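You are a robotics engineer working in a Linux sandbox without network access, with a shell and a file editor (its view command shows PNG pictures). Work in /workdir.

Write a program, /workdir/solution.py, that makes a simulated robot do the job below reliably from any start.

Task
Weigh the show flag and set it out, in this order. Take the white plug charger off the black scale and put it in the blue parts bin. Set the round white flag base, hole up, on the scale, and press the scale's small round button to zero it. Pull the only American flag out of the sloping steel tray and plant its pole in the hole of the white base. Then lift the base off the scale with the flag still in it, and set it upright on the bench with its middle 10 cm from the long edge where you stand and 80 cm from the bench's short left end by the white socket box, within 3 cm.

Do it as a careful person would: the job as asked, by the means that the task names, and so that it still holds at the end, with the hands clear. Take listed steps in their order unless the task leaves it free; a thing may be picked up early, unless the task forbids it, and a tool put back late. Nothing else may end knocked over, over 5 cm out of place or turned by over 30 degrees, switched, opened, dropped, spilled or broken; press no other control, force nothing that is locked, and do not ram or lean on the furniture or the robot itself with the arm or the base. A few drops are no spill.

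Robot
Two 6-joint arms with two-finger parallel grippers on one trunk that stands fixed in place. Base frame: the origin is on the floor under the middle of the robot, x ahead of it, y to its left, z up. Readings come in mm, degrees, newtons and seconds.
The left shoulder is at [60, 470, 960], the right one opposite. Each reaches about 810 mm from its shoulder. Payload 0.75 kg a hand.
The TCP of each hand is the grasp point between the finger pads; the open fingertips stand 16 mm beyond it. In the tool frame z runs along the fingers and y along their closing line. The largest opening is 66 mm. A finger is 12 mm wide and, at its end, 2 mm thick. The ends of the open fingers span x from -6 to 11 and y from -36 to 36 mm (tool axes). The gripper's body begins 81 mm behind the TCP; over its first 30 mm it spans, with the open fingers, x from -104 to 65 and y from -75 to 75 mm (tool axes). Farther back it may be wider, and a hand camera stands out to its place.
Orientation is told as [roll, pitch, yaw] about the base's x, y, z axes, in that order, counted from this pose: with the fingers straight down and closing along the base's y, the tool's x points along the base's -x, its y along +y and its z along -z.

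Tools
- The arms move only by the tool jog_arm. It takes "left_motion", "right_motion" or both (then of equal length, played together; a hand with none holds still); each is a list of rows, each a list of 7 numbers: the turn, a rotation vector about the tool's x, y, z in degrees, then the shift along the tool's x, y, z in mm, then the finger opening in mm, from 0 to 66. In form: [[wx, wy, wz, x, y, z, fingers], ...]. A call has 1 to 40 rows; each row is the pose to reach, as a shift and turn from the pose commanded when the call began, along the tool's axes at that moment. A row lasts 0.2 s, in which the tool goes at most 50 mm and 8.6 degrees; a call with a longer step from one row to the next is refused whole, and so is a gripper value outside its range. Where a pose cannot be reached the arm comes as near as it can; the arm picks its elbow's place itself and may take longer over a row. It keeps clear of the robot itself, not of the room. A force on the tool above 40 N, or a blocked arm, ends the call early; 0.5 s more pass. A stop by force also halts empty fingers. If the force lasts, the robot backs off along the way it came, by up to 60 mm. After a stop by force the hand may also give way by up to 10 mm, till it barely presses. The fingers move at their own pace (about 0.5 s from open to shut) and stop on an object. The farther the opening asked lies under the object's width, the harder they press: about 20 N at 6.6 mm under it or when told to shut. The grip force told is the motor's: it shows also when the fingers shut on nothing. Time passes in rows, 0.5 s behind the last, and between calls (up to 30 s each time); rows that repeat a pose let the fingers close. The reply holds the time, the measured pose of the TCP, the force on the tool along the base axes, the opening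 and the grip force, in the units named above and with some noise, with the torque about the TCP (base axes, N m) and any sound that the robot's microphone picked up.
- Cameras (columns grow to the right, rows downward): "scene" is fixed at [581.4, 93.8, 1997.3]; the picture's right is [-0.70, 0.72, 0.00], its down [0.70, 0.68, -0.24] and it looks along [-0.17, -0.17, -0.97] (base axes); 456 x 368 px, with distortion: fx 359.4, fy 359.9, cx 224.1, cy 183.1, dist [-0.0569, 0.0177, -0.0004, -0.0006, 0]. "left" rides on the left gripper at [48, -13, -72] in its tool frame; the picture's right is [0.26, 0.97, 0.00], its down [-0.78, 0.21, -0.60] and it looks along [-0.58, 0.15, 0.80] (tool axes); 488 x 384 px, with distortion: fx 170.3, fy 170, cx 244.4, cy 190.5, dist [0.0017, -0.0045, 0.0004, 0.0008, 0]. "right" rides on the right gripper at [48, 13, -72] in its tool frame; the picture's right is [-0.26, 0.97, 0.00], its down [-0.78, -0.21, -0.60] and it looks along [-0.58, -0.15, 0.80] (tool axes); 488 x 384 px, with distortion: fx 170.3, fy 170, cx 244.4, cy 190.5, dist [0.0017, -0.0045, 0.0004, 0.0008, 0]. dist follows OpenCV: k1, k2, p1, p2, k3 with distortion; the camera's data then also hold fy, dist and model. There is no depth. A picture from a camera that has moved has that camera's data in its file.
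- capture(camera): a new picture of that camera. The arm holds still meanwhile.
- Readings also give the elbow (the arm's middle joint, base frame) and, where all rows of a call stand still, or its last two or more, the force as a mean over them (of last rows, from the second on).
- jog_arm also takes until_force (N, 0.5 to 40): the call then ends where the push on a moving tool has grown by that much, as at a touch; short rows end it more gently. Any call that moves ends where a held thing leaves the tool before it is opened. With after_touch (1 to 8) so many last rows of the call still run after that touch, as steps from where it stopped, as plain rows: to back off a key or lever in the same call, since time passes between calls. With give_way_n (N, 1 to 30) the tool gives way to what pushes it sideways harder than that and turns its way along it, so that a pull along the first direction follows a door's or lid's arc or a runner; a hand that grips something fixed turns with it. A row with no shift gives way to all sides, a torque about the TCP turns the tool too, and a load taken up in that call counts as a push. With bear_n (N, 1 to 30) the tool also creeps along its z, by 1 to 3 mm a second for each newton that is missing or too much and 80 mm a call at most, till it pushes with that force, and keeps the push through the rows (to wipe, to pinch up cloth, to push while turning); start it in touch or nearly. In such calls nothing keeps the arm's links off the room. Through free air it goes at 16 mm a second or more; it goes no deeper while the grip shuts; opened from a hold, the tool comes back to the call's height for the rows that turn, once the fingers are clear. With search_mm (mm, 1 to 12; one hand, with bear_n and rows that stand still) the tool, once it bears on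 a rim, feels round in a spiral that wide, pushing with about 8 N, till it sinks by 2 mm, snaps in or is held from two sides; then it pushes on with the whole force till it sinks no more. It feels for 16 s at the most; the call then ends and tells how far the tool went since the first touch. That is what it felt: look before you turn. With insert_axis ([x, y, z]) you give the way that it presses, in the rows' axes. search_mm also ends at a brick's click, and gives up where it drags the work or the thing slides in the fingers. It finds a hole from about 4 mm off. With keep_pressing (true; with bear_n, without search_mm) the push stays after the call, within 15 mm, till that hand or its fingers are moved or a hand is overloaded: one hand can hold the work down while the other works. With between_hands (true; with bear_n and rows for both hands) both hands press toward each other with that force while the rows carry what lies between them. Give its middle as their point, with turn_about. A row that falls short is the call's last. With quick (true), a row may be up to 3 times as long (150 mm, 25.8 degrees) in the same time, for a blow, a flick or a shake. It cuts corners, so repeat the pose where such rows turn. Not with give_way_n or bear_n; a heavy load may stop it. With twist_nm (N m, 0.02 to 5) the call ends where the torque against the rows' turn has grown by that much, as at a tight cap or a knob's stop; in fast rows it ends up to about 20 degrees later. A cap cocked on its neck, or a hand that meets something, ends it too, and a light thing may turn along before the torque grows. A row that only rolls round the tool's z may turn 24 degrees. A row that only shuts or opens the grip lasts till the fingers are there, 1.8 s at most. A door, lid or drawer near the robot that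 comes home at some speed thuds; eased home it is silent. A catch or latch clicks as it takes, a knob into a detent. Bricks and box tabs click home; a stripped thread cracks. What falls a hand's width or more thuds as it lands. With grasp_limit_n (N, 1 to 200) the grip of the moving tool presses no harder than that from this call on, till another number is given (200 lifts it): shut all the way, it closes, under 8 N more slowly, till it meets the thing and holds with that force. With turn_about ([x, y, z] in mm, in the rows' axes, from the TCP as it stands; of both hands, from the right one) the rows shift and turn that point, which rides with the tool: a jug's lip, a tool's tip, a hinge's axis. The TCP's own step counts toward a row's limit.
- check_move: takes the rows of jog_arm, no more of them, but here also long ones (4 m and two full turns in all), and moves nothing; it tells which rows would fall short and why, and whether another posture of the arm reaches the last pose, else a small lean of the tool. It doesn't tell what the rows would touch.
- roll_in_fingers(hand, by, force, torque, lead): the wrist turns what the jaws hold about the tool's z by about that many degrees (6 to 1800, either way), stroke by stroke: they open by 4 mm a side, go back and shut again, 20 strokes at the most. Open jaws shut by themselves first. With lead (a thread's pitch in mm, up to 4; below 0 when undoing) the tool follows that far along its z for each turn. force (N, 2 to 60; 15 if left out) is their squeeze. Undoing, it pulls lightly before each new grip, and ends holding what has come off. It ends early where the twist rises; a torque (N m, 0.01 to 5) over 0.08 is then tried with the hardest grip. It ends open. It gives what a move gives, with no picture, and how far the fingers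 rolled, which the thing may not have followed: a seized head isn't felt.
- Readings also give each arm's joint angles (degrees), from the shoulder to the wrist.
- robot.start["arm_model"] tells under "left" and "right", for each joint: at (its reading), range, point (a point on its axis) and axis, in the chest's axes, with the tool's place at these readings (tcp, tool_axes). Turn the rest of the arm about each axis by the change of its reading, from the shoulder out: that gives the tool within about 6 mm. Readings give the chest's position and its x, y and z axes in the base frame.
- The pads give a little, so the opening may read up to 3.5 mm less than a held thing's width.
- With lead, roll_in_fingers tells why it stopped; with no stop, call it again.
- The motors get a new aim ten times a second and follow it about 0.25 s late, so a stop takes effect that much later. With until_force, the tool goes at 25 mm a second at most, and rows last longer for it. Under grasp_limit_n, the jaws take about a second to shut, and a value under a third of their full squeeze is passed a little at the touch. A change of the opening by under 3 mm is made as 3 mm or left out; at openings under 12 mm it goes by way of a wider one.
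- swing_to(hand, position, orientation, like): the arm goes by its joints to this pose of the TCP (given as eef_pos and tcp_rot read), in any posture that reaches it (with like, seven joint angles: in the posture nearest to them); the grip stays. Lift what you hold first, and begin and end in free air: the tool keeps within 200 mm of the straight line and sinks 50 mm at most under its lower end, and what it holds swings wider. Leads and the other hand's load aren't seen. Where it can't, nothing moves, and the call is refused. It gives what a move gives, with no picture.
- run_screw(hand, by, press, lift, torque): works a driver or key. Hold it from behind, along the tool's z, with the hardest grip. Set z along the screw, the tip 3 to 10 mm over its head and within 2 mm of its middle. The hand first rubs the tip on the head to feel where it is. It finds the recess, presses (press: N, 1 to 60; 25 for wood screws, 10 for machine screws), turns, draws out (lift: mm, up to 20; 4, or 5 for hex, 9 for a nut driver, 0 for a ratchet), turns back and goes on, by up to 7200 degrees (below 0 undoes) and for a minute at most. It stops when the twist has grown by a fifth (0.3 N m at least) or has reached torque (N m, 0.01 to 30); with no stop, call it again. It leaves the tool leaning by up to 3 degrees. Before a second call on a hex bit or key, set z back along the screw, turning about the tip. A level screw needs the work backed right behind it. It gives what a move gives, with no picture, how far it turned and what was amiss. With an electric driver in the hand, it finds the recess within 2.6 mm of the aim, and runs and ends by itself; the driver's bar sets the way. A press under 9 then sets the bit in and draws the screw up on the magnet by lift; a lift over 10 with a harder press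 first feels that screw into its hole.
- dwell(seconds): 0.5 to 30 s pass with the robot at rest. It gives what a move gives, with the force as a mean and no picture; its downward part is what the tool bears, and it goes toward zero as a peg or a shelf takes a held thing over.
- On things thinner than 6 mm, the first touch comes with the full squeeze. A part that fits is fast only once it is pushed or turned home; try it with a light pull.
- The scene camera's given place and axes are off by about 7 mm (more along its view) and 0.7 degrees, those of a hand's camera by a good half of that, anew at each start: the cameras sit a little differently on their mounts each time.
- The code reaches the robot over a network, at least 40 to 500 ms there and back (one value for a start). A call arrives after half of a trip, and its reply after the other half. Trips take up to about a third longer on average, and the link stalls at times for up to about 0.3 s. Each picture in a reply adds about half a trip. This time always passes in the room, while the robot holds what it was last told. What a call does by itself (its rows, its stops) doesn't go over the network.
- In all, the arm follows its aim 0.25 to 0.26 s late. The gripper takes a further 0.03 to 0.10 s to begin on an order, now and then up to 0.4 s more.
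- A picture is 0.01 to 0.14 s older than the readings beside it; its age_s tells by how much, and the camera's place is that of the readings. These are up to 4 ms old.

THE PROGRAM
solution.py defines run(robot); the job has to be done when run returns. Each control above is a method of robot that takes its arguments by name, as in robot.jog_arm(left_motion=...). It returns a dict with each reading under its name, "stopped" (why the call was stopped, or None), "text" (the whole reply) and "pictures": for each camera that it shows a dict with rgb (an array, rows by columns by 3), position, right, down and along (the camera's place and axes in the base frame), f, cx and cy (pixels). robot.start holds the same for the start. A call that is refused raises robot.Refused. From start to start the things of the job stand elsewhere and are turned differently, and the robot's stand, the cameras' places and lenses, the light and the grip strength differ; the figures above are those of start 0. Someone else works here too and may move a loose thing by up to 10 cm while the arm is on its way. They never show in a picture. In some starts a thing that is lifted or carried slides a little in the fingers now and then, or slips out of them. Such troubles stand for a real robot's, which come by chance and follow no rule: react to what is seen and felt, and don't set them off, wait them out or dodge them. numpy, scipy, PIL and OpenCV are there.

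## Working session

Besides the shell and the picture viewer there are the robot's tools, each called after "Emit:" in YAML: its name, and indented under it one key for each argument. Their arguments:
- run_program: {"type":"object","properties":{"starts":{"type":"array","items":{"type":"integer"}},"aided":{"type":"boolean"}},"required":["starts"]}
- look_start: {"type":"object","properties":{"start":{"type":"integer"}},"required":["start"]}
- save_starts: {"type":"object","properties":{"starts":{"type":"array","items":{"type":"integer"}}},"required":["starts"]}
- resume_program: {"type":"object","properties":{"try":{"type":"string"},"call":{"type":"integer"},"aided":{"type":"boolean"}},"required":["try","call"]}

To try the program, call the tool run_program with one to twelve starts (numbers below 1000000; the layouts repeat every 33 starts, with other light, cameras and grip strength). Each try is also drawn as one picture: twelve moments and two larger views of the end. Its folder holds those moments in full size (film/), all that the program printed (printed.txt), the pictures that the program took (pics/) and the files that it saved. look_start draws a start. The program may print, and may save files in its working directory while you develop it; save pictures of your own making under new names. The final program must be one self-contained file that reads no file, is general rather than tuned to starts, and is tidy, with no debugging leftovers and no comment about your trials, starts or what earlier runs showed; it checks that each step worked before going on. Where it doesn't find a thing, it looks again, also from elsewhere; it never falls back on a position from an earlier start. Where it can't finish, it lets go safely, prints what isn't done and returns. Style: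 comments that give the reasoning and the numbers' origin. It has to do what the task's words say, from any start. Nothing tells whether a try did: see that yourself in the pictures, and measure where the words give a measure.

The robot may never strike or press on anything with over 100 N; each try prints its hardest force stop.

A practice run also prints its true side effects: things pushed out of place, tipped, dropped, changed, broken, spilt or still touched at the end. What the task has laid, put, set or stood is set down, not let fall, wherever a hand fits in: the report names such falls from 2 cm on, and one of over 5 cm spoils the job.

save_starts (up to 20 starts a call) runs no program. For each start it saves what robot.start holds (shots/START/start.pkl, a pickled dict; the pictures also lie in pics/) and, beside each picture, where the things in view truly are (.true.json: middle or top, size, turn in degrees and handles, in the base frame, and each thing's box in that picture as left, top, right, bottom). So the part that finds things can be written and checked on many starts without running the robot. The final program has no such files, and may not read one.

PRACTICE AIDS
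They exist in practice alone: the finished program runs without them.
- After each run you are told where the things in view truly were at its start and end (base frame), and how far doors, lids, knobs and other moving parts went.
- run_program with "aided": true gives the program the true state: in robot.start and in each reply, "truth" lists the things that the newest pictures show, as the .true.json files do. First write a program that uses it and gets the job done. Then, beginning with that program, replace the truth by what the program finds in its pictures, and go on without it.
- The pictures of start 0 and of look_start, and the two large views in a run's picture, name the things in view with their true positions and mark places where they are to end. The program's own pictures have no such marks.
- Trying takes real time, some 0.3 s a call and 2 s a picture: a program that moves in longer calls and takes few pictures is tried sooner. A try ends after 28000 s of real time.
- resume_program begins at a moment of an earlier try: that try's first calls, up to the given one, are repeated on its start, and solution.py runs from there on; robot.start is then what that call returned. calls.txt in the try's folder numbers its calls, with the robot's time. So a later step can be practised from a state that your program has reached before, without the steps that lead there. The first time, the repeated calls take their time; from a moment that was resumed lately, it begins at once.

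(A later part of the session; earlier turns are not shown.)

```bash
cd /workdir && sed -n 1,450p solution.py
```

```text
"""Weighs the show flag and sets it out.

The steps (class Job) are: charger from the scale into the bin, base onto the scale, zero the scale,
flag from the tray into the base, base with the flag to its place on the bench.

The fingertips and the hands' cameras lie degrees off their readings, while the pole has about 1 mm
of play in the base's hole. So the program first calibrates both arms and all three cameras from
overlapping pictures of the bench, and does its own kinematics with the corrected joint angles.
Things are found by fitting their outlines to edges in the pictures, and are looked at again just
before each touch, since someone may have moved them. Each step ends with a check; what goes wrong
raises a Setback, after which the step begins again from what is then seen and felt.
"""

import itertools
from dataclasses import dataclass, replace

import cv2
import numpy as np
from scipy.ndimage import maximum_filter
from scipy.optimize import least_squares
from scipy.spatial.distance import cdist
from scipy.spatial.transform import Rotation

# Lengths are in mm and angles in degrees, in the robot's base frame unless a comment says otherwise.
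SIDES = ("left", "right")
OTHER = {"left": "right", "right": "left"}
UP = np.array([0.0, 0.0, 1.0])


class Setback(Exception):
    """Something did not go as planned: a move was stopped, a thing slipped, or it is not where it was."""


# ---------------------------------------------------------------------------------------------
# Poses and the arms' kinematics
# ---------------------------------------------------------------------------------------------

# Link lengths, joint senses and ranges as robot.start["arm_model"] gives them.
SHOULDER = {"left": np.array([60.0, 470.0, 960.0]), "right": np.array([60.0, -470.0, 960.0])}
SENSE = {"left": np.array([-1, 1, 1, -1, 1, -1.0]), "right": np.ones(6)}
UPPER_ARM, FOREARM, HAND = np.array([59.55, 0.0, 300.0]), 300.0, 199.8
# The ranges used for planning keep 6 degrees off the joints' ends (2 at the shoulder, which limits the
# reach), and keep the elbow and the wrist bent: stretched out, either one is singular and the arm no
# longer follows a straight line.
JOINT_LOW = np.array([-110, -95, 36, -168, 14, -168.0])
JOINT_HIGH = np.array([110, 68, 165, 168, 120, 168.0])
# About how far the hand's outer parts travel for one degree of each joint, in mm.
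JOINT_LEVER = np.array([10, 10, 7, 3, 3.5, 2.0])


def unit(v):
    v = np.asarray(v, float)
    return v / np.linalg.norm(v, axis=-1, keepdims=True)


def wrap(degrees, period=360):
    return (degrees + period / 2) % period - period / 2


def bearing(v):
    """The direction of a vector on the floor plan, from x toward y."""
    return np.degrees(np.arctan2(v[..., 1], v[..., 0]))


def shift(offset):
    """The pose (a 4 x 4 matrix) that only shifts; like all pose functions, it takes stacks too."""
    offset = np.asarray(offset, float)
    pose = np.tile(np.eye(4), offset.shape[:-1] + (1, 1))
    pose[..., :3, 3] = offset
    return pose


def turn(axis, degrees):
    """The pose that only turns, about the axis "x", "y" or "z"."""
    angle = np.radians(degrees)
    i, j = {"x": (1, 2), "y": (2, 0), "z": (0, 1)}[axis]
    pose = np.tile(np.eye(4), np.shape(angle) + (1, 1))
    pose[..., i, i] = pose[..., j, j] = np.cos(angle)
    pose[..., j, i], pose[..., i, j] = np.sin(angle), -np.sin(angle)
    return pose


def swivel(rotation_vector):
    """The pose that only turns, by a rotation vector in degrees."""
    rotation_vector = np.asarray(rotation_vector, float)
    pose = np.tile(np.eye(4), rotation_vector.shape[:-1] + (1, 1))
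    pose[..., :3, :3] = Rotation.from_rotvec(rotation_vector, degrees=True).as_matrix()
    return pose


def turn_of(pose):
    """The rotation vector of a pose, in degrees."""
    return Rotation.from_matrix(pose[..., :3, :3]).as_rotvec(degrees=True)


def pos(pose):
    return pose[..., :3, 3]


def apply(pose, points):
    """Points (n x 3) given in a pose's own axes, in the axes that the pose is given in."""
    return np.asarray(points, float) @ np.swapaxes(pose[..., :3, :3], -1, -2) + pos(pose)[..., None, :]


def inverse(pose):
    return np.linalg.inv(pose)


def aim(azimuth, tilt, roll=0.0):
    """A tool whose fingers lean by tilt from straight down toward azimuth.

    With no roll the fingers close along a level line and the hand's camera is on the underside.
    """
    return turn("z", azimuth) @ turn("y", 180.0 - np.asarray(tilt)) @ turn("z", roll)


def backed(pose, distance):
    """A tool pose drawn back along its fingers."""
    return pose @ shift([0, 0, -distance])


def raised(pose, height):
    return shift(height * UP) @ pose


def blend(first, last, shares):
    """Poses on the straight way from one pose to another."""
    shares = np.asarray(shares, float)[:, None]
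    poses = first @ swivel(shares * turn_of(inverse(first) @ last))
    poses[:, :3, 3] = pos(first) + shares * (pos(last) - pos(first))
    return poses


def links(side, joints):
    """The elbow's place, the wrist's place and the tool's pose at these joint angles."""
    q = np.moveaxis(np.asarray(joints, float), -1, 0)
    elbow = shift(SHOULDER[side]) @ turn("z", q[0]) @ turn("y", q[1]) @ shift(UPPER_ARM)
    wrist = elbow @ turn("y", q[2]) @ shift(FOREARM * UP)
    tool = wrist @ turn("z", q[3]) @ turn("y", q[4]) @ turn("z", q[5]) @ shift(HAND * UP)
    return pos(elbow), pos(wrist), tool


def tool_at(side, joints):
    return links(side, joints)[2]


def joints_for(side, pose):
    """The joint angles for a tool pose, elbow up and wrist bent forward; NaN where out of reach."""
    wrist = pos(pose) - HAND * pose[..., :3, 2] - SHOULDER[side]
    upper, crank = np.linalg.norm(UPPER_ARM), np.degrees(np.arctan2(UPPER_ARM[0], UPPER_ARM[2]))
    span = np.linalg.norm(wrist, axis=-1)
    with np.errstate(invalid="ignore"):
        bend = np.degrees(np.arccos((span ** 2 - upper ** 2 - FOREARM ** 2) / (2 * upper * FOREARM)))
        rise = np.degrees(np.arccos((span ** 2 + upper ** 2 - FOREARM ** 2) / (2 * upper * span)))
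        waist, elbow = bearing(wrist), bend + crank
        shoulder = np.degrees(np.arccos(wrist[..., 2] / span)) - rise - crank
    hand = turn("y", -shoulder - elbow) @ turn("z", -waist) @ pose
    pitch = np.degrees(np.arccos(np.clip(hand[..., 2, 2], -1, 1)))
    roll = np.degrees(np.arctan2(hand[..., 2, 1], -hand[..., 2, 0]))
    return np.stack([waist, shoulder, elbow, bearing(hand[..., :3, 2]), pitch, roll], -1)


def wrist_reach(joints):
    """How far the wrist lies before the vertical through the shoulder."""
    shoulder, forearm = np.radians(joints[..., 1]), np.radians(joints[..., 1] + joints[..., 2])
    return UPPER_ARM[0] * np.cos(shoulder) + UPPER_ARM[2] * np.sin(shoulder) + FOREARM * np.sin(forearm)


def in_range(joints):
    return np.all((joints >= JOINT_LOW) & (joints <= JOINT_HIGH), axis=-1)


# ---------------------------------------------------------------------------------------------
# Shapes: the robot as balls, the room as boxes. Sizes were measured in the hand cameras' pictures.
# ---------------------------------------------------------------------------------------------

BENCH_TOP = 790.0
BENCH_SIZE = np.array([750.0, 1370.0])      # between the outer sides of its white edging
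GOAL = np.array([100.0, -800.0, 0.0])       # the task's measures, from the bench's near left corner
TRAY = shift([206, -1100, 184]) @ turn("x", 13)     # from that corner: the socket in the tray's face

# A thing's own axes start in the middle of its underside, with z up.
SCALE_HEIGHT = 18.0
PAN, BUTTON, DISPLAY = np.array([[18, 0, 18.0], [-86.5, -56, 21], [-86, 0, 18]])
HUB_HEIGHT, HOLE_WIDTH, HOLE_DEPTH = 32.0, 6.0, 25.0
CHARGER_WIDTH = 36.0        # its prongs show poorly, so room is left for them at both ends of its x
# The flag's axes start at the pole's foot, with z along the pole and the cloth toward x.
POLE_LENGTH, POLE_WIDTH, SOCKET_DEPTH, CLOTH_START = 278.0, 4.6, 28.0, 148.0

# Each ball is x, y, z and radius in tool axes. A finger's y counts outward from its pad.
FINGER_BALLS = np.array([
    [-1, 1, 12, 4], [5, 1, 12, 4], [-1, 4, 0, 6], [7, 4, 0, 6], [0, 8, -14, 9], [8, 8, -14, 9],
    [1, 12, -29, 12], [10, 12, -29, 12], [1, 15, -45, 14], [13, 15, -45, 14], [-1, 15, -60, 14],
    [20, 15, -60, 14], [5, 14, -74, 16.0]])
HAND_BALLS = np.array([
    [-8, -52, -102, 26], [-8, -18, -104, 28], [-8, 18, -104, 28], [-8, 52, -102, 26],     # rails
    [-4, 0, -138, 32], [0, 0, -170, 32], [30, 0, -96, 18],                                # wrist
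    [-50, 0, -124, 22], [-84, -9, -110, 25], [-84, 9, -110, 25.0]])                       # top block
CAMERA_BALL = {"left": [53, -13, -80, 15], "right": [53, 13, -80, 15]}
# Along the forearm from the wrist, and along the upper arm from the elbow: share of the way, radius.
FOREARM_BALLS = np.array([[0, 36], [.11, 34], [.22, 34], [.33, 34], [.45, 28], [.56, 28], [.67, 28],
                          [.8, 42], [1, 52]])
UPPER_ARM_BALLS = np.array([[.2, 45], [.4, 45], [.6, 45], [.8, 50], [1, 55]])
NO_BALLS = np.zeros((0, 4))


def ball_row(first, last, radius, count):
    return np.c_[np.linspace(first, last, count), np.full(count, float(radius))]


def moved_balls(pose, balls):
    centres = apply(pose, balls[:, :3])
    return np.concatenate([centres, np.broadcast_to(balls[:, 3:], centres.shape[:-1] + (1,))], -1)


def arm_balls(side, joints, gap, load=NO_BALLS):
    """The balls of an arm, and of what it holds (load, in tool axes), at these joint angles."""
    elbow, wrist, tool = links(side, joints)
    finger = FINGER_BALLS + [0, gap / 2, 0, 0]
    parts = [moved_balls(tool, np.vstack([finger, finger * [1, -1, 1, 1], HAND_BALLS,
                                          CAMERA_BALL[side], load]))]
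    for first, last, balls in ((wrist, elbow, FOREARM_BALLS), (elbow, SHOULDER[side], UPPER_ARM_BALLS)):
        centres = first[..., None, :] + balls[:, :1] * (last - first)[..., None, :]
        parts.append(np.concatenate([centres, np.broadcast_to(balls[:, 1:], centres.shape[:-1] + (1,))], -1))
    return np.concatenate(parts, -2)


def box(pose, x, y, z, rounding=0.0, soft=False):
    """A box that spans the ranges x, y and z of a pose's axes, with rounded edges.

    A soft one always leaves a clearance of 10 mm: it is avoided, but brushed if there is no other way.
    """
    low, high = np.array([x, y, z], float).T
    halves = np.maximum((high - low) / 2 - rounding, 0)
    return inverse(pose @ shift((low + high) / 2)), halves, rounding, 10 if soft else -np.inf


def furniture_boxes(bench, daring):
    """The bench with the tray bolted to it, and the space taken by what stands about on it."""
    tray = bench @ TRAY
    tip = tray @ shift([-146, 151, 0])
    slab = (-50, 4 - daring)                    # 45 thick; the room for error is given up only in need
    return [
        box(bench, (0, 750), (-1370, 0), (-300, 0)),
        box(bench, (-25, 310), (-1600, -1020), (0, 110)),               # the tray's legs
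        box(tray, (-237, 86), (-420, 60), slab, 5),                     # its face
        box(tip @ turn("z", -17), (0, 222), (-90, 5), slab, 5),         # its pointed upper end
        box(tip @ turn("z", 25.5), (-100, 0), (-70, 5), slab, 5),
        box(tray, (-237, -150), (40, 112), slab, 5),
        box(tray, (78, 88), (-420, 36), (0, 22)),                       # its far lip
        box(tray, (-36, 12), (-300, -88), (0, 72)),                     # the pins stuck in it
        box(bench, (395, 750), (-1370, 0), (0, 45)),                    # the back row of things
        box(bench, (405, 465), (-720, -630), (0, 105)),                 # ... with a block of needles
        box(bench, (-20, 520), (-175, 100), (0, 290)),                  # bottle, socket box, other flag
        box(bench, (-5, 155), (-350, -190), (-80, 55), 40),             # bowl
        box(bench, (240, 490), (-405, -175), (-80, 70), 40),            # turntable
        box(np.eye(4), (-300, 170), (-700, 700), (600, 835)),           # the robot's own base plate
    ]


def thing_boxes(name, pose):
    if name == "scale":
        return [box(pose, (-110, 110), (-85, 85), (0, SCALE_HEIGHT))]
    if name == "charger":
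        return [box(pose, (-22, 22), (-18, 18), (0, 24)), box(pose, (-39, 39), (-12, 12), (9, 15))]
    if name == "base":
        return [box(pose, (-34, 34), (-34, 34), (0, 6)), box(pose, (-12, 12), (-12, 12), (0, HUB_HEIGHT))]
    if name == "bin":
        return [box(pose, (-75, 75), (-50, -46), (0, 65)), box(pose, (-75, 75), (46, 50), (0, 65)),
                box(pose, (-75, -70), (-50, 50), (0, 65)), box(pose, (70, 75), (-50, 50), (0, 65)),
                box(pose, (-70, 70), (-46, 46), (0, 9))]                # the floor with loose parts
    if name == "pole":
        return [box(pose, (-3, 3), (-3, 3), (0, POLE_LENGTH), 3)]
    return [box(pose, (0, 50), (-12, 12), (CLOTH_START - 10, 255), 10, soft=True),      # the cloth,
            box(pose, (40, 112), (-45, 45), (108, 205), 25, soft=True)]                 # which droops outward


THING_BALLS = {
    "charger": np.array([[x, y, 12, radius] for y in (-6, 6)
                         for x, radius in ((-33, 6), (-11, 13), (0, 13), (11, 13), (33, 6))], float),
    "base": np.array([[30 * np.cos(a), 30 * np.sin(a), 5, 6] for a in np.arange(10) * np.pi / 5]),
    "pole": ball_row([0, 0, 4], [0, 0, POLE_LENGTH], 4, 18),
    "cloth": np.array([[30, 0, 165, 22], [25, 0, 220, 22], [70, 0, 145, 28], [70, 0, 190, 25],
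                       [95, 28, 122, 20], [95, -28, 150, 20.0]]),
}


class Space:
    """The obstacles that one arm has to keep clear of, with its finger gap and what it holds."""

    def __init__(self, side, gap, boxes, balls=NO_BALLS, load=NO_BALLS):
        self.side, self.gap, self.balls, self.load = side, gap, balls, load
        self.frames, self.halves, self.roundings, floors = (np.array(part) for part in zip(*boxes))
        self.floors = np.r_[floors, -np.inf, -np.inf]

    def gaps(self, balls):
        """The distances from each box, and from the other arm as a whole, to some balls."""
        outside = np.maximum(np.abs(apply(self.frames, balls[:, :3])) - self.halves[:, None], 0)
        to_boxes = np.sqrt(np.einsum("bnk,bnk->bn", outside, outside)) - self.roundings[:, None]
        to_arm = (cdist(balls[:, :3], self.balls[:, :3]) - self.balls[:, 3]).min(1, initial=1e3)
        return np.vstack([to_boxes, to_arm]) - balls[:, 3]

    def distances(self, joints):
        """For each row of joint angles, the distance to each obstacle; -inf if out of range.

        The shoulder counts as one, and with it the line above it: with the wrist near that, the arm loses its way.
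        """
        rows = np.reshape(joints, (-1, 6))
        result = np.full((len(rows), len(self.frames) + 2), -np.inf)
        usable = np.flatnonzero(in_range(rows))
        for first in range(0, len(usable), 100):
            part = usable[first:first + 100]
            balls = arm_balls(self.side, rows[part], self.gap, self.load)
            result[part, :-1] = self.gaps(balls.reshape(-1, 4)).reshape(-1, *balls.shape[:2]).min(2).T
            result[part, -1] = np.minimum(wrist_reach(rows[part]) - 60,
                                          np.linalg.norm(balls[:, 0, :3] - SHOULDER[self.side], axis=1) - 150)
        return result.reshape(np.shape(joints)[:-1] + result.shape[1:])

    def in_sight(self, eye, target, size):
        """Whether no obstacle hides a place, leaving aside what lies within its size of it."""
        points = target + np.arange(size, np.linalg.norm(eye - target), 6)[:, None] * unit(eye - target)
        return not len(points) or self.gaps(np.c_[points, np.full(len(points), 4)]).min() > 0

    def clearance(self, joints):
        return np.maximum(self.distances(joints), self.floors).min(-1)

    def strain(self, poses, least=1.0):
        """How awkward each tool pose is: about 1 for each near obstacle or nearly straight joint.

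        It is infinite out of reach, and with less than the least clearance.
        """
        joints = joints_for(self.side, poses)
        apart = self.distances(joints)
        free = np.maximum(apart, self.floors).min(-1) >= least
        q = np.moveaxis(joints, -1, 0)
        stretch = np.exp((JOINT_LOW[2] - q[2]) / 12)
        posture = (stretch + 3 * stretch ** 4 + 8 * np.exp((q[1] - JOINT_HIGH[1]) / 1.5)
                   + np.exp((JOINT_LOW[4] - q[4]) / 10) + (q[3] / 170) ** 4 + (q[5] / 170) ** 4)
        nearness = np.where(apart > 0, np.exp(-np.abs(apart) / 10), 1 - apart / 15)
        return np.where(free, nearness.sum(-1) + posture, np.inf)

    def line_strain(self, poses, away, least=1.0):
        """The worst strain on the straight ways from the poses to where a shift puts them."""
        strain = self.strain(poses, least)
        away = np.broadcast_to(away, poses.shape[:-2] + (3,))
        for share in (0.15, 0.4, 0.7, 1.0):
            free = np.isfinite(strain)
            strain[free] = np.maximum(strain[free], self.strain(shift(share * away[free]) @ poses[free], least))
        return strain

    def approach_strain(self, poses, distance):
        """The same for coming straight along the fingers."""
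        return self.line_strain(poses, -distance * poses[..., :3, 2])


# ---------------------------------------------------------------------------------------------
# Finding a way
# ---------------------------------------------------------------------------------------------

def find_path(first, last, low, high, lever, clearance, margin, rounds=600):
    """Corners of a free way between two states, by two random trees that grow together; or None.

    lever turns each coordinate into mm of travel. The margin tapers off toward an end that itself
    lies nearer than that to an obstacle.
    """
    rng = np.random.default_rng(0)
    ends = np.array([first, last], float)
    slack = np.minimum(clearance(ends), margin) - 0.5
    if not np.isfinite(slack).all():
        return None

    def distance(a, b):
        return np.linalg.norm((a - b) * lever, axis=-1)

    def reach(a, b):
        """How far one gets from a toward b, and whether that is all the way."""
        states = np.linspace(a, b, int(distance(a, b) / 10) + 2)
        needed = np.minimum(margin, (slack + 0.1 * distance(states[:, None], ends)).min(1))
        blocked = np.flatnonzero(clearance(states) < needed)
        return (states[max(blocked[0] - 2, 0)], False) if len(blocked) else (b, True)

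    def grow(tree, target, limit):
        nearest = int(np.argmin(distance(np.array([node for node, _ in tree]), target)))
        node = tree[nearest][0]
        share = min(1.0, limit / max(distance(node, target), 1e-9))
        state, arrived = reach(node, node + share * (target - node))
        if arrived or distance(state, node) > 5:
            tree.append((state, nearest))
        return arrived

    def branch(tree):
        states, index = [], len(tree) - 1
        while index is not None:
            state, index = tree[index]
            states.append(state)
        return states

    if reach(*ends)[1]:
        return ends
    trees = [(ends[0], None)], [(ends[1], None)]
    for count in range(rounds):
        mine, theirs = trees[count % 2], trees[1 - count % 2]
        spread = (60 + 2 * count) / lever       # search near the straight way first
        between = ends[0] + rng.uniform() * (ends[1] - ends[0])
        size = len(mine)
        grow(mine, np.clip(between + spread * rng.normal(size=len(lever)), low, high), 200)
        if len(mine) > size and grow(theirs, mine[-1][0], np.inf):
            path = branch(trees[0])[::-1] + branch(trees[1])[1:]
            corners, at = [path[0]], 0
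            while at < len(path) - 1:           # cut every corner that can be cut
                at = next(k for k in range(len(path) - 1, at, -1) if k == at + 1 or reach(path[at], path[k])[1])
                corners.append(path[at])
            return np.array(corners)
    return None


def joint_path(space, first, last, margin):
    """A free way between two postures as a list of legs (rows of joint angles), or None."""
    corners = find_path(first, last, JOINT_LOW, JOINT_HIGH, JOINT_LEVER, space.clearance, margin)
    if corners is None:
        return None
    return [np.linspace(a, b, 30) for a, b in zip(corners, corners[1:])]


def upright_path(space, first, last, margin, ceiling):
    """The like between two tool poses, below a ceiling and with no more lean than lies between them."""
    lean = Rotation.align_vectors([UP], [first[:3, :3] @ last[2, :3]])[0].as_rotvec(degrees=True)
    heading = shift(-pos(first)) @ first
    swing = turn_of(last @ inverse(swivel(lean) @ heading))[2]

    def joints(states):     # x, y, z, the turn about the vertical, and the share of the lean
        poses = shift(states[:, :3]) @ turn("z", states[:, 3]) @ swivel(states[:, 4:] * lean) @ heading
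        return joints_for(space.side, poses)

    low, high = np.array([200, -900, BENCH_TOP, -120, 0]), np.array([850, 900, ceiling, 120, 1])
    corners = find_path(np.r_[pos(first), 0, 0], np.r_[pos(last), swing, 1], low, high,
                        np.array([1, 1, 1, 4, 1 + 4 * np.linalg.norm(lean)]),
                        lambda states: space.clearance(joints(states)), margin)
    if corners is None:
        return None
    return [joints(np.linspace(a, b, 60)) for a, b in zip(corners, corners[1:])]


# ---------------------------------------------------------------------------------------------
# Pictures
# ---------------------------------------------------------------------------------------------

def read_joints(reply, side):
    """The six joint angles as the motors tell them; the reading has a dummy in third place."""
    return np.delete(np.array(reply[side + "_joint angles"], float), 2) * SENSE[side]
```

Emit:
run_program:
  starts: [2012,2013,2014,2015,2016,2017,2018,2019,2020,2021,2022,2023]
  aided: false

```text
start 2012: the program ran to its end; ended at 483 s after 222 calls; force stops 0; side effects: none; picture: runs/060_start2012/film.png
truly, at the start (base frame, mm): plug charger middle [480.0, 155.0, 820.0], turned 90.0 degrees; parts bin middle [432.0, 307.0, 822.0], turned 87.0 degrees; flag desk stand middle [478.0, -119.0, 806.0], turned 21.0 degrees; kitchen scale pan top [508.0, 135.0, 808.0], turned -90.0 degrees; kitchen scale tare button middle [404.0, 80.0, 809.0], slid to -0.0 (shut 0.0, open 2.0); small american flag middle [539.0, -380.0, 1082.0], turned -57.0 degrees; white stand's hole top [478.0, -119.0, 797.0], turned 21.0 degrees; demo bench top [710.0, 60.0, 790.0], turned 90.0 degrees; degreaser spray middle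 [410.0, 650.0, 925.0], turned -70.0 degrees; flag cloth middle [500.0, -428.0, 1110.0], its own corners [[541.0, -386.0, 1093.0], [463.0, -461.0, 1035.0], [428.0, -397.0, 1094.0], [540.0, -410.0, 1191.0]], 41% lying open; sponge bowl middle [410.0, 475.0, 815.0], turned 90.0 degrees; washer middle [408.0, 330.0, 795.0], turned 177.0 degrees; nut middle [453.0, 328.0, 798.0], turned 177.0 degrees
truly, at the end (base frame, mm): plug charger middle [430.0, 317.0, 811.0], turned 87.0 degrees; parts bin middle [432.0, 307.0, 822.0], turned 87.0 degrees; flag desk stand middle [432.0, -55.0, 806.0], turned 81.0 degrees; kitchen scale pan top [508.0, 135.0, 808.0], turned -90.0 degrees; kitchen scale tare button middle [404.0, 80.0, 809.0], slid to -0.0 (shut 0.0, open 2.0); small american flag middle [436.0, -60.0, 937.0], turned 42.0 degrees; white stand's hole top [432.0, -55.0, 797.0], turned 81.0 degrees; demo bench top [710.0, 60.0, 790.0], turned 90.0 degrees; sponge bowl middle [410.0, 475.0, 815.0], turned 90.0 degrees
truly, parts that move: kitchen scale tare button slides from 0 (shut) to 2 (open) mm: -0 at the start, -0 to 2 on the way, -0 at the end; degreaser spray trigger turns from 0 (shut) to 20 (open) degrees: -0 at the start, -0 to -0 on the way, -0 at the end; turntable plate turns from 0 (shut) to 360 (open) degrees: 0.3 at the start, 0.3 to 0.3 on the way, 0.3 at the end
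The job is done.

start 2013: the program ran to its end; ended at 604 s after 246 calls; force stops 0; side effects: none; picture: runs/060_start2013/film.png
truly, at the start (base frame, mm): plug charger middle [569.0, 220.0, 820.0], turned 90.0 degrees; parts bin middle [487.0, 383.0, 822.0], turned -86.0 degrees; flag desk stand middle [533.0, 37.0, 806.0], turned 59.0 degrees; kitchen scale pan top [597.0, 200.0, 808.0], turned -90.0 degrees; kitchen scale tare button middle [493.0, 145.0, 809.0], slid to -0.0 (shut 0.0, open 2.0); small american flag middle [539.0, -280.0, 1082.0], turned -57.0 degrees; white stand's hole top [533.0, 37.0, 797.0], turned 59.0 degrees; demo bench top [710.0, 160.0, 790.0], turned 90.0 degrees; flag cloth middle [500.0, -328.0, 1110.0], its own corners [[541.0, -286.0, 1093.0], [463.0, -361.0, 1035.0], [428.0, -297.0, 1094.0], [540.0, -310.0, 1191.0]], 41% lying open; locating pin middle [524.0, -418.0, 951.0], turned 90.0 degrees; locating pin middle [524.0, -434.0, 947.0], turned 90.0 degrees; locating pin middle [524.0, -450.0, 943.0], turned 90.0 degrees; locating pin middle [524.0, -466.0, 939.0], turned 90.0 degrees; locating pin middle [524.0, -482.0, 934.0], turned 90.0 degrees; locating pin middle [557.0, -354.0, 968.0], turned 90.0 degrees
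truly, at the end (base frame, mm): plug charger middle [490.0, 390.0, 817.0], turned 90.0 degrees; parts bin middle [487.0, 383.0, 822.0], turned -86.0 degrees; flag desk stand middle [438.0, 44.0, 806.0], turned 59.0 degrees; kitchen scale pan top [597.0, 200.0, 808.0], turned -90.0 degrees; kitchen scale tare button middle [493.0, 145.0, 809.0], slid to -0.0 (shut 0.0, open 2.0); small american flag middle [441.0, 40.0, 937.0], turned 70.0 degrees; white stand's hole top [438.0, 44.0, 797.0], turned 59.0 degrees; demo bench top [710.0, 160.0, 790.0], turned 90.0 degrees; locating pin middle [524.0, -418.0, 951.0], turned 90.0 degrees; locating pin middle [557.0, -354.0, 968.0], turned 90.0 degrees; degreaser spray middle [410.0, 750.0, 925.0], turned -70.0 degrees; sponge bowl middle [410.0, 575.0, 815.0], turned 90.0 degrees
truly, parts that move: kitchen scale tare button slides from 0 (shut) to 2 (open) mm: -0 at the start, -0 to 0.9 on the way, -0 at the end; degreaser spray trigger turns from 0 (shut) to 20 (open) degrees: -0 at the start, -0 to -0 on the way, -0 at the end; turntable plate turns from 0 (shut) to 360 (open) degrees: 0.3 at the start, 0.3 to 0.3 on the way, 0.3 at the end
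Setback: left arm: stopped in row 7 (left hand): the held thing left the tool; the commanded pose is now the measured one.
The job is done.

start 2014: the program ran to its end; ended at 505 s after 204 calls; force stops 0; side effects: none; picture: runs/060_start2014/film.png
truly, at the start (base frame, mm): plug charger middle [480.0, 86.0, 820.0], turned 90.0 degrees; parts bin middle [430.0, 216.0, 822.0], turned -90.0 degrees; flag desk stand middle [555.0, -126.0, 806.0], turned -102.0 degrees; kitchen scale pan top [508.0, 66.0, 808.0], turned -90.0 degrees; kitchen scale tare button middle [404.0, 11.0, 809.0], slid to -0.0 (shut 0.0, open 2.0); small american flag middle [539.0, -480.0, 1082.0], turned -57.0 degrees; white stand's hole top [555.0, -126.0, 797.0], turned -102.0 degrees; demo bench top [710.0, -40.0, 790.0], turned 90.0 degrees; degreaser spray trigger middle [397.0, 584.0, 1015.0], turned to -0.0 degrees (shut 0.0, open 20.0); degreaser spray middle [410.0, 550.0, 925.0], turned -70.0 degrees; flag cloth middle [500.0, -528.0, 1110.0], its own corners [[541.0, -486.0, 1093.0], [463.0, -561.0, 1035.0], [428.0, -497.0, 1094.0], [540.0, -510.0, 1191.0]], 41% lying open; sponge bowl middle [410.0, 375.0, 815.0], turned 90.0 degrees
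truly, at the end (base frame, mm): plug charger middle [435.0, 220.0, 815.0], turned 90.0 degrees; parts bin middle [430.0, 216.0, 822.0], turned -90.0 degrees; flag desk stand middle [437.0, -153.0, 806.0], turned -109.0 degrees; kitchen scale pan top [508.0, 66.0, 808.0], turned -90.0 degrees; kitchen scale tare button middle [404.0, 11.0, 809.0], slid to -0.0 (shut 0.0, open 2.0); small american flag middle [439.0, -159.0, 937.0], turned 10.0 degrees; white stand's hole top [437.0, -153.0, 797.0], turned -109.0 degrees; demo bench top [710.0, -40.0, 790.0], turned 90.0 degrees; degreaser spray middle [410.0, 550.0, 925.0], turned -70.0 degrees; flag cloth middle [452.0, -206.0, 969.0], its own corners [[444.0, -159.0, 949.0], [469.0, -254.0, 895.0], [387.0, -240.0, 939.0], [446.0, -164.0, 1050.0]], 47% lying open
truly, parts that move: kitchen scale tare button slides from 0 (shut) to 2 (open) mm: -0 at the start, -0 to 1.7 on the way, -0 at the end; degreaser spray trigger turns from 0 (shut) to 20 (open) degrees: -0 at the start, -0 to -0 on the way, -0 at the end; turntable plate turns from 0 (shut) to 360 (open) degrees: 0.3 at the start, 0.3 to 0.3 on the way, 0.3 at the end
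The job is done.

start 2015: the program ran to its end; ended at 476 s after 202 calls; force stops 0; side effects: none; picture: runs/060_start2015/film.png
truly, at the start (base frame, mm): plug charger middle [446.0, 120.0, 820.0], turned 90.0 degrees; parts bin middle [390.0, 308.0, 822.0], turned 102.0 degrees; flag desk stand middle [622.0, -69.0, 806.0], turned 126.0 degrees; kitchen scale pan top [474.0, 100.0, 808.0], turned -90.0 degrees; kitchen scale tare button middle [370.0, 45.0, 809.0], slid to -0.0 (shut 0.0, open 2.0); small american flag middle [539.0, -380.0, 1082.0], turned -57.0 degrees; white stand's hole top [622.0, -69.0, 797.0], turned 126.0 degrees; demo bench top [710.0, 60.0, 790.0], turned 90.0 degrees; degreaser spray middle [410.0, 650.0, 925.0], turned -70.0 degrees; flag cloth middle [500.0, -428.0, 1110.0], its own corners [[541.0, -386.0, 1093.0], [463.0, -461.0, 1035.0], [428.0, -397.0, 1094.0], [540.0, -410.0, 1191.0]], 41% lying open; sponge bowl middle [410.0, 475.0, 815.0], turned 90.0 degrees; washer middle [361.0, 324.0, 795.0], turned -168.0 degrees; nut middle [405.0, 334.0, 798.0], turned -168.0 degrees; bolt middle [393.0, 293.0, 803.0], turned -168.0 degrees
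truly, at the end (base frame, mm): plug charger middle [388.0, 318.0, 814.0], turned 101.0 degrees; parts bin middle [390.0, 308.0, 822.0], turned 102.0 degrees; flag desk stand middle [437.0, -53.0, 806.0], turned 90.0 degrees; kitchen scale pan top [474.0, 100.0, 808.0], turned -90.0 degrees; kitchen scale tare button middle [370.0, 45.0, 809.0], slid to -0.0 (shut 0.0, open 2.0); small american flag middle [442.0, -57.0, 937.0], turned 19.0 degrees; white stand's hole top [437.0, -53.0, 797.0], turned 90.0 degrees; demo bench top [710.0, 60.0, 790.0], turned 90.0 degrees; sponge bowl middle [410.0, 475.0, 815.0], turned 90.0 degrees
truly, parts that move: kitchen scale tare button slides from 0 (shut) to 2 (open) mm: -0 at the start, -0 to 0.8 on the way, -0 at the end; degreaser spray trigger turns from 0 (shut) to 20 (open) degrees: -0 at the start, -0 to -0 on the way, -0 at the end; turntable plate turns from 0 (shut) to 360 (open) degrees: 0.3 at the start, 0.3 to 0.3 on the way, 0.3 at the end
The job is done.

start 2016: the program ran to its end; ended at 554 s after 250 calls; force stops 0; side effects: none; picture: runs/060_start2016/film.png
truly, at the start (base frame, mm): plug charger middle [480.0, 198.0, 820.0], turned 90.0 degrees; parts bin middle [419.0, 328.0, 822.0], turned -92.0 degrees; flag desk stand middle [586.0, -91.0, 806.0], turned 7.0 degrees; kitchen scale pan top [508.0, 178.0, 808.0], turned -90.0 degrees; kitchen scale tare button middle [404.0, 123.0, 809.0], slid to -0.0 (shut 0.0, open 2.0); small american flag middle [539.0, -380.0, 1082.0], turned -57.0 degrees; white stand's hole top [586.0, -91.0, 797.0], turned 7.0 degrees; demo bench top [710.0, 60.0, 790.0], turned 90.0 degrees; degreaser spray middle [410.0, 650.0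, 925.0], turned -70.0 degrees; sponge bowl middle [410.0, 475.0, 815.0], turned 90.0 degrees; flag cloth middle [500.0, -428.0, 1110.0], its own corners [[541.0, -386.0, 1093.0], [463.0, -461.0, 1035.0], [428.0, -397.0, 1094.0], [540.0, -410.0, 1191.0]], 41% lying open; bolt middle [419.0, 343.0, 803.0], turned -2.0 degrees; nut middle [398.0, 307.0, 798.0], turned -2.0 degrees; washer middle [443.0, 305.0, 795.0], turned -2.0 degrees
truly, at the end (base frame, mm): plug charger middle [423.0, 336.0, 816.0], turned 90.0 degrees; parts bin middle [419.0, 328.0, 822.0], turned -92.0 degrees; flag desk stand middle [436.0, -55.0, 806.0], turned -9.0 degrees; kitchen scale pan top [508.0, 178.0, 808.0], turned -90.0 degrees; kitchen scale tare button middle [404.0, 123.0, 809.0], slid to -0.0 (shut 0.0, open 2.0); small american flag middle [441.0, -51.0, 937.0], turned 99.0 degrees; white stand's hole top [436.0, -55.0, 797.0], turned -9.0 degrees; demo bench top [710.0, 60.0, 790.0], turned 90.0 degrees; degreaser spray middle [410.0, 650.0, 925.0], turned -70.0 degrees; sponge bowl middle [410.0, 475.0, 815.0], turned 90.0 degrees
truly, parts that move: kitchen scale tare button slides from 0 (shut) to 2 (open) mm: -0 at the start, -0 to 2 on the way, -0 at the end; degreaser spray trigger turns from 0 (shut) to 20 (open) degrees: -0 at the start, -0 to -0 on the way, -0 at the end; turntable plate turns from 0 (shut) to 360 (open) degrees: 0.3 at the start, 0.3 to 0.3 on the way, 0.3 at the end
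The job is done.

start 2017: the program ran to its end; ended at 473 s after 200 calls; force stops 0; side effects: none; picture: runs/060_start2017/film.png
truly, at the start (base frame, mm): plug charger middle [485.0, 70.0, 820.0], turned 90.0 degrees; parts bin middle [476.0, 236.0, 822.0], turned -46.0 degrees; flag desk stand middle [512.0, -181.0, 806.0], turned 139.0 degrees; kitchen scale pan top [513.0, 50.0, 808.0], turned -90.0 degrees; kitchen scale tare button middle [409.0, -5.0, 809.0], slid to -0.0 (shut 0.0, open 2.0); small american flag middle [589.0, -430.0, 1082.0], turned -57.0 degrees; white stand's hole top [512.0, -181.0, 797.0], turned 139.0 degrees; demo bench top [760.0, 10.0, 790.0], turned 90.0 degrees; degreaser spray middle [460.0, 600.0, 925.0], turned -70.0 degrees; sponge bowl middle [460.0, 425.0, 815.0], turned 90.0 degrees; flag cloth middle [550.0, -477.0, 1110.0], its own corners [[592.0, -436.0, 1093.0], [513.0, -511.0, 1035.0], [478.0, -447.0, 1094.0], [590.0, -460.0, 1191.0]], 41% lying open
truly, at the end (base frame, mm): plug charger middle [478.0, 245.0, 815.0], turned 123.0 degrees; parts bin middle [476.0, 236.0, 822.0], turned -46.0 degrees; flag desk stand middle [492.0, -97.0, 806.0], turned 164.0 degrees; kitchen scale pan top [513.0, 50.0, 808.0], turned -90.0 degrees; kitchen scale tare button middle [409.0, -5.0, 809.0], slid to -0.0 (shut 0.0, open 2.0); small american flag middle [486.0, -101.0, 937.0], turned -3.0 degrees; white stand's hole top [492.0, -97.0, 797.0], turned 164.0 degrees; demo bench top [760.0, 10.0, 790.0], turned 90.0 degrees
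truly, parts that move: kitchen scale tare button slides from 0 (shut) to 2 (open) mm: -0 at the start, -0 to 1.9 on the way, -0 at the end; degreaser spray trigger turns from 0 (shut) to 20 (open) degrees: -0 at the start, -0 to -0 on the way, -0 at the end; turntable plate turns from 0 (shut) to 360 (open) degrees: 0.3 at the start, 0.3 to 0.3 on the way, 0.3 at the end
The job is done.

start 2018: the program ran to its end; ended at 542 s after 234 calls; force stops 0; side effects: none; picture: runs/060_start2018/film.png
truly, at the start (base frame, mm): plug charger middle [559.0, 120.0, 820.0], turned 90.0 degrees; parts bin middle [465.0, 300.0, 822.0], turned -103.0 degrees; flag desk stand middle [493.0, -82.0, 806.0], turned 43.0 degrees; kitchen scale pan top [587.0, 100.0, 808.0], turned -90.0 degrees; kitchen scale tare button middle [483.0, 45.0, 809.0], slid to -0.0 (shut 0.0, open 2.0); small american flag middle [539.0, -380.0, 1082.0], turned -57.0 degrees; white stand's hole top [493.0, -82.0, 797.0], turned 43.0 degrees; demo bench top [710.0, 60.0, 790.0], turned 90.0 degrees; flag cloth middle [500.0, -428.0, 1110.0], its own corners [[541.0, -386.0, 1093.0], [463.0, -461.0, 1035.0], [428.0, -397.0, 1094.0], [540.0, -410.0, 1191.0]], 41% lying open; locating pin middle [524.0, -518.0, 951.0], turned 90.0 degrees; locating pin middle [524.0, -534.0, 947.0], turned 90.0 degrees; locating pin middle [524.0, -550.0, 943.0], turned 90.0 degrees; locating pin middle [524.0, -566.0, 939.0], turned 90.0 degrees; degreaser spray middle [410.0, 650.0, 925.0], turned -70.0 degrees; locating pin middle [524.0, -582.0, 934.0], turned 90.0 degrees; sponge bowl middle [410.0, 475.0, 815.0], turned 90.0 degrees
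truly, at the end (base frame, mm): plug charger middle [469.0, 306.0, 816.0], turned 75.0 degrees; parts bin middle [465.0, 300.0, 822.0], turned -103.0 degrees; flag desk stand middle [434.0, -55.0, 806.0], turned 76.0 degrees; kitchen scale pan top [587.0, 100.0, 808.0], turned -90.0 degrees; kitchen scale tare button middle [483.0, 45.0, 809.0], slid to -0.0 (shut 0.0, open 2.0); small american flag middle [440.0, -53.0, 937.0], turned 73.0 degrees; white stand's hole top [434.0, -55.0, 797.0], turned 76.0 degrees; demo bench top [710.0, 60.0, 790.0], turned 90.0 degrees; sponge bowl middle [410.0, 475.0, 815.0], turned 90.0 degrees
truly, parts that move: kitchen scale tare button slides from 0 (shut) to 2 (open) mm: -0 at the start, -0 to 2 on the way, -0 at the end; degreaser spray trigger turns from 0 (shut) to 20 (open) degrees: -0 at the start, -0 to -0 on the way, -0 at the end; turntable plate turns from 0 (shut) to 360 (open) degrees: 0.3 at the start, 0.3 to 0.3 on the way, 0.3 at the end
The job is done.

start 2019: the program ran to its end; ended at 454 s after 206 calls; force stops 0; side effects: none; picture: runs/060_start2019/film.png
truly, at the start (base frame, mm): plug charger middle [520.0, 20.0, 820.0], turned 90.0 degrees; parts bin middle [469.0, 232.0, 822.0], turned 89.0 degrees; flag desk stand middle [572.0, -218.0, 806.0], turned -22.0 degrees; kitchen scale pan top [548.0, 0.0, 808.0], turned -90.0 degrees; kitchen scale tare button middle [444.0, -55.0, 809.0], slid to -0.0 (shut 0.0, open 2.0); small american flag middle [539.0, -480.0, 1082.0], turned -57.0 degrees; white stand's hole top [572.0, -218.0, 797.0], turned -22.0 degrees; demo bench top [710.0, -40.0, 790.0], turned 90.0 degrees; degreaser spray middle [410.0, 550.0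, 925.0], turned -70.0 degrees; sponge bowl middle [410.0, 375.0, 815.0], turned 90.0 degrees; flag cloth middle [500.0, -528.0, 1110.0], its own corners [[541.0, -486.0, 1093.0], [463.0, -561.0, 1035.0], [428.0, -497.0, 1094.0], [540.0, -510.0, 1191.0]], 41% lying open; display turntable plug middle [605.0, 579.0, 880.0], turned 0.0 degrees; washer middle [444.0, 254.0, 795.0], turned 179.0 degrees
truly, at the end (base frame, mm): plug charger middle [465.0, 244.0, 809.0], turned 93.0 degrees; parts bin middle [469.0, 232.0, 822.0], turned 89.0 degrees; flag desk stand middle [435.0, -151.0, 806.0], turned -20.0 degrees; kitchen scale pan top [548.0, 0.0, 808.0], turned -90.0 degrees; kitchen scale tare button middle [444.0, -55.0, 809.0], slid to -0.0 (shut 0.0, open 2.0); small american flag middle [437.0, -157.0, 937.0], turned 13.0 degrees; white stand's hole top [435.0, -151.0, 797.0], turned -20.0 degrees; demo bench top [710.0, -40.0, 790.0], turned 90.0 degrees; degreaser spray middle [410.0, 550.0, 925.0], turned -70.0 degrees; flag cloth middle [453.0, -204.0, 969.0], its own corners [[442.0, -157.0, 949.0], [474.0, -251.0, 896.0], [392.0, -244.0, 940.0], [444.0, -163.0, 1050.0]], 48% lying open
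truly, parts that move: kitchen scale tare button slides from 0 (shut) to 2 (open) mm: -0 at the start, -0 to 1.8 on the way, -0 at the end; degreaser spray trigger turns from 0 (shut) to 20 (open) degrees: -0 at the start, -0 to -0 on the way, -0 at the end; turntable plate turns from 0 (shut) to 360 (open) degrees: 0.3 at the start, 0.3 to 0.3 on the way, 0.3 at the end
The job is done.

start 2020: the program ran to its end; ended at 474 s after 208 calls; force stops 0; side effects: none; picture: runs/060_start2020/film.png
truly, at the start (base frame, mm): plug charger middle [480.0, 83.0, 820.0], turned 90.0 degrees; parts bin middle [430.0, 213.0, 822.0], turned -90.0 degrees; flag desk stand middle [415.0, -110.0, 806.0], turned -30.0 degrees; kitchen scale pan top [508.0, 63.0, 808.0], turned -90.0 degrees; kitchen scale tare button middle [404.0, 8.0, 809.0], slid to -0.0 (shut 0.0, open 2.0); small american flag middle [539.0, -480.0, 1082.0], turned -57.0 degrees; white stand's hole top [415.0, -110.0, 797.0], turned -30.0 degrees; demo bench top [710.0, -40.0, 790.0], turned 90.0 degrees; degreaser spray trigger middle [397.0, 584.0, 1015.0], turned to -0.0 degrees (shut 0.0, open 20.0); degreaser spray middle [410.0, 550.0, 925.0], turned -70.0 degrees; sponge bowl middle [410.0, 375.0, 815.0], turned 90.0 degrees; flag cloth middle [500.0, -528.0, 1110.0], its own corners [[541.0, -486.0, 1093.0], [463.0, -561.0, 1035.0], [428.0, -497.0, 1094.0], [540.0, -510.0, 1191.0]], 41% lying open; display turntable plug middle [605.0, 579.0, 880.0], turned 0.0 degrees; bolt middle [430.0, 228.0, 803.0], turned 0.0 degrees
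truly, at the end (base frame, mm): plug charger middle [434.0, 219.0, 816.0], turned 91.0 degrees; parts bin middle [430.0, 213.0, 822.0], turned -90.0 degrees; flag desk stand middle [433.0, -153.0, 806.0], turned -29.0 degrees; kitchen scale pan top [508.0, 63.0, 808.0], turned -90.0 degrees; kitchen scale tare button middle [404.0, 8.0, 809.0], slid to -0.0 (shut 0.0, open 2.0); small american flag middle [435.0, -159.0, 937.0], turned 31.0 degrees; white stand's hole top [433.0, -153.0, 797.0], turned -29.0 degrees; demo bench top [710.0, -40.0, 790.0], turned 90.0 degrees; degreaser spray middle [410.0, 550.0, 925.0], turned -70.0 degrees; flag cloth middle [462.0, -200.0, 969.0], its own corners [[439.0, -158.0, 949.0], [496.0, -237.0, 895.0], [414.0, -253.0, 938.0], [440.0, -164.0, 1051.0]], 48% lying open
truly, parts that move: kitchen scale tare button slides from 0 (shut) to 2 (open) mm: -0 at the start, -0 to 2 on the way, -0 at the end; degreaser spray trigger turns from 0 (shut) to 20 (open) degrees: -0 at the start, -0 to -0 on the way, -0 at the end; turntable plate turns from 0 (shut) to 360 (open) degrees: 0.3 at the start, 0.3 to 0.3 on the way, 0.3 at the end
The job is done.

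start 2021: the program ran to its end; ended at 524 s after 240 calls; force stops 0; side effects: none; picture: runs/060_start2021/film.png
truly, at the start (base frame, mm): plug charger middle [537.0, 120.0, 820.0], turned 90.0 degrees; parts bin middle [441.0, 298.0, 822.0], turned 130.0 degrees; flag desk stand middle [502.0, -87.0, 806.0], turned 104.0 degrees; kitchen scale pan top [565.0, 100.0, 808.0], turned -90.0 degrees; kitchen scale tare button middle [461.0, 45.0, 809.0], slid to -0.0 (shut 0.0, open 2.0); small american flag middle [539.0, -380.0, 1082.0], turned -57.0 degrees; white stand's hole top [502.0, -87.0, 797.0], turned 104.0 degrees; demo bench top [710.0, 60.0, 790.0], turned 90.0 degrees; degreaser spray trigger middle [397.0, 685.0, 1015.0], turned to -0.0 degrees (shut 0.0, open 20.0); degreaser spray middle [410.0, 650.0, 925.0], turned -70.0 degrees; flag cloth middle [500.0, -427.0, 1110.0], its own corners [[542.0, -386.0, 1093.0], [463.0, -461.0, 1035.0], [428.0, -397.0, 1094.0], [540.0, -410.0, 1191.0]], 41% lying open; sponge bowl middle [410.0, 475.0, 815.0], turned 90.0 degrees; nut middle [442.0, 328.0, 798.0], turned -140.0 degrees
truly, at the end (base frame, mm): plug charger middle [430.0, 303.0, 811.0], turned 140.0 degrees; parts bin middle [441.0, 298.0, 822.0], turned 130.0 degrees; flag desk stand middle [434.0, -54.0, 806.0], turned 82.0 degrees; kitchen scale pan top [565.0, 100.0, 808.0], turned -90.0 degrees; kitchen scale tare button middle [461.0, 45.0, 809.0], slid to -0.0 (shut 0.0, open 2.0); small american flag middle [437.0, -59.0, 937.0], turned 51.0 degrees; white stand's hole top [434.0, -54.0, 797.0], turned 82.0 degrees; demo bench top [710.0, 60.0, 790.0], turned 90.0 degrees; sponge bowl middle [410.0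, 475.0, 815.0], turned 90.0 degrees
truly, parts that move: kitchen scale tare button slides from 0 (shut) to 2 (open) mm: -0 at the start, -0 to 2 on the way, -0 at the end; degreaser spray trigger turns from 0 (shut) to 20 (open) degrees: -0 at the start, -0 to -0 on the way, -0 at the end; turntable plate turns from 0 (shut) to 360 (open) degrees: 0.3 at the start, 0.3 to 0.3 on the way, 0.3 at the end
The job is done.

start 2022: the program ran to its end; ended at 482 s after 206 calls; force stops 0; side effects: none; picture: runs/060_start2022/film.png
truly, at the start (base frame, mm): plug charger middle [572.0, -180.0, 820.0], turned 90.0 degrees; parts bin middle [494.0, -21.0, 822.0], turned -59.0 degrees; flag desk stand middle [606.0, -423.0, 806.0], turned -68.0 degrees; kitchen scale pan top [600.0, -200.0, 808.0], turned -90.0 degrees; kitchen scale tare button middle [496.0, -255.0, 809.0], slid to -0.0 (shut 0.0, open 2.0); small american flag middle [540.0, -680.0, 1082.0], turned -57.0 degrees; white stand's hole top [606.0, -423.0, 797.0], turned -68.0 degrees; demo bench top [710.0, -240.0, 790.0], turned 90.0 degrees; degreaser spray middle [410.0, 350.0, 925.0], turned -70.0 degrees; lid middle [400.0, 670.0, 818.0], turned 100.0 degrees; display turntable plug middle [605.0, 379.0, 880.0], turned 0.0 degrees
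truly, at the end (base frame, mm): plug charger middle [492.0, -19.0, 815.0], turned 111.0 degrees; parts bin middle [495.0, -21.0, 822.0], turned -59.0 degrees; flag desk stand middle [431.0, -347.0, 806.0], turned -66.0 degrees; kitchen scale pan top [600.0, -200.0, 808.0], turned -90.0 degrees; kitchen scale tare button middle [496.0, -255.0, 809.0], slid to -0.0 (shut 0.0, open 2.0); small american flag middle [434.0, -344.0, 937.0], turned 78.0 degrees; white stand's hole top [431.0, -347.0, 797.0], turned -66.0 degrees; demo bench top [710.0, -240.0, 790.0], turned 90.0 degrees; flag cloth middle [481.0, -351.0, 970.0], its own corners [[436.0, -340.0, 949.0], [533.0, -354.0, 897.0], [486.0, -423.0, 940.0], [440.0, -339.0, 1051.0]], 47% lying open; degreaser spray middle [410.0, 350.0, 925.0], turned -70.0 degrees
truly, parts that move: kitchen scale tare button slides from 0 (shut) to 2 (open) mm: -0 at the start, -0 to 1.6 on the way, -0 at the end; turntable plate turns from 0 (shut) to 360 (open) degrees: 0.3 at the start, 0.3 to 0.3 on the way, 0.3 at the end; degreaser spray trigger turns from 0 (shut) to 20 (open) degrees: -0 at the start, -0 to -0 on the way, -0 at the end
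The job is done.

start 2023: the program ran to its end; ended at 556 s after 237 calls; force stops 0; side effects: none; picture: runs/060_start2023/film.png
truly, at the start (base frame, mm): plug charger middle [581.0, 120.0, 820.0], turned 90.0 degrees; parts bin middle [493.0, 292.0, 822.0], turned -85.0 degrees; flag desk stand middle [605.0, -131.0, 806.0], turned -21.0 degrees; kitchen scale pan top [609.0, 100.0, 808.0], turned -90.0 degrees; kitchen scale tare button middle [505.0, 45.0, 809.0], slid to -0.0 (shut 0.0, open 2.0); small american flag middle [539.0, -380.0, 1082.0], turned -57.0 degrees; white stand's hole top [605.0, -131.0, 797.0], turned -21.0 degrees; demo bench top [710.0, 60.0, 790.0], turned 90.0 degrees; degreaser spray middle [410.0, 650.0, 925.0], turned -70.0 degrees; sponge bowl middle [410.0, 475.0, 815.0], turned 90.0 degrees; flag cloth middle [500.0, -428.0, 1110.0], its own corners [[541.0, -386.0, 1093.0], [463.0, -461.0, 1035.0], [428.0, -397.0, 1094.0], [540.0, -410.0, 1191.0]], 41% lying open; bolt middle [492.0, 307.0, 803.0], turned 5.0 degrees; nut middle [475.0, 268.0, 798.0], turned 5.0 degrees
truly, at the end (base frame, mm): plug charger middle [497.0, 298.0, 816.0], turned 100.0 degrees; parts bin middle [493.0, 292.0, 822.0], turned -85.0 degrees; flag desk stand middle [434.0, -52.0, 806.0], turned -10.0 degrees; kitchen scale pan top [609.0, 100.0, 808.0], turned -90.0 degrees; kitchen scale tare button middle [505.0, 45.0, 809.0], slid to -0.0 (shut 0.0, open 2.0); small american flag middle [438.0, -58.0, 937.0], turned 61.0 degrees; white stand's hole top [434.0, -52.0, 797.0], turned -10.0 degrees; demo bench top [710.0, 60.0, 790.0], turned 90.0 degrees; degreaser spray middle [410.0, 650.0, 925.0], turned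 -70.0 degrees; sponge bowl middle [410.0, 475.0, 815.0], turned 90.0 degrees
truly, parts that move: kitchen scale tare button slides from 0 (shut) to 2 (open) mm: -0 at the start, -0 to 2 on the way, -0 at the end; degreaser spray trigger turns from 0 (shut) to 20 (open) degrees: -0 at the start, -0 to -0 on the way, -0 at the end; turntable plate turns from 0 (shut) to 360 (open) degrees: 0.3 at the start, 0.3 to 0.3 on the way, 0.3 at the end
The job is done.
```

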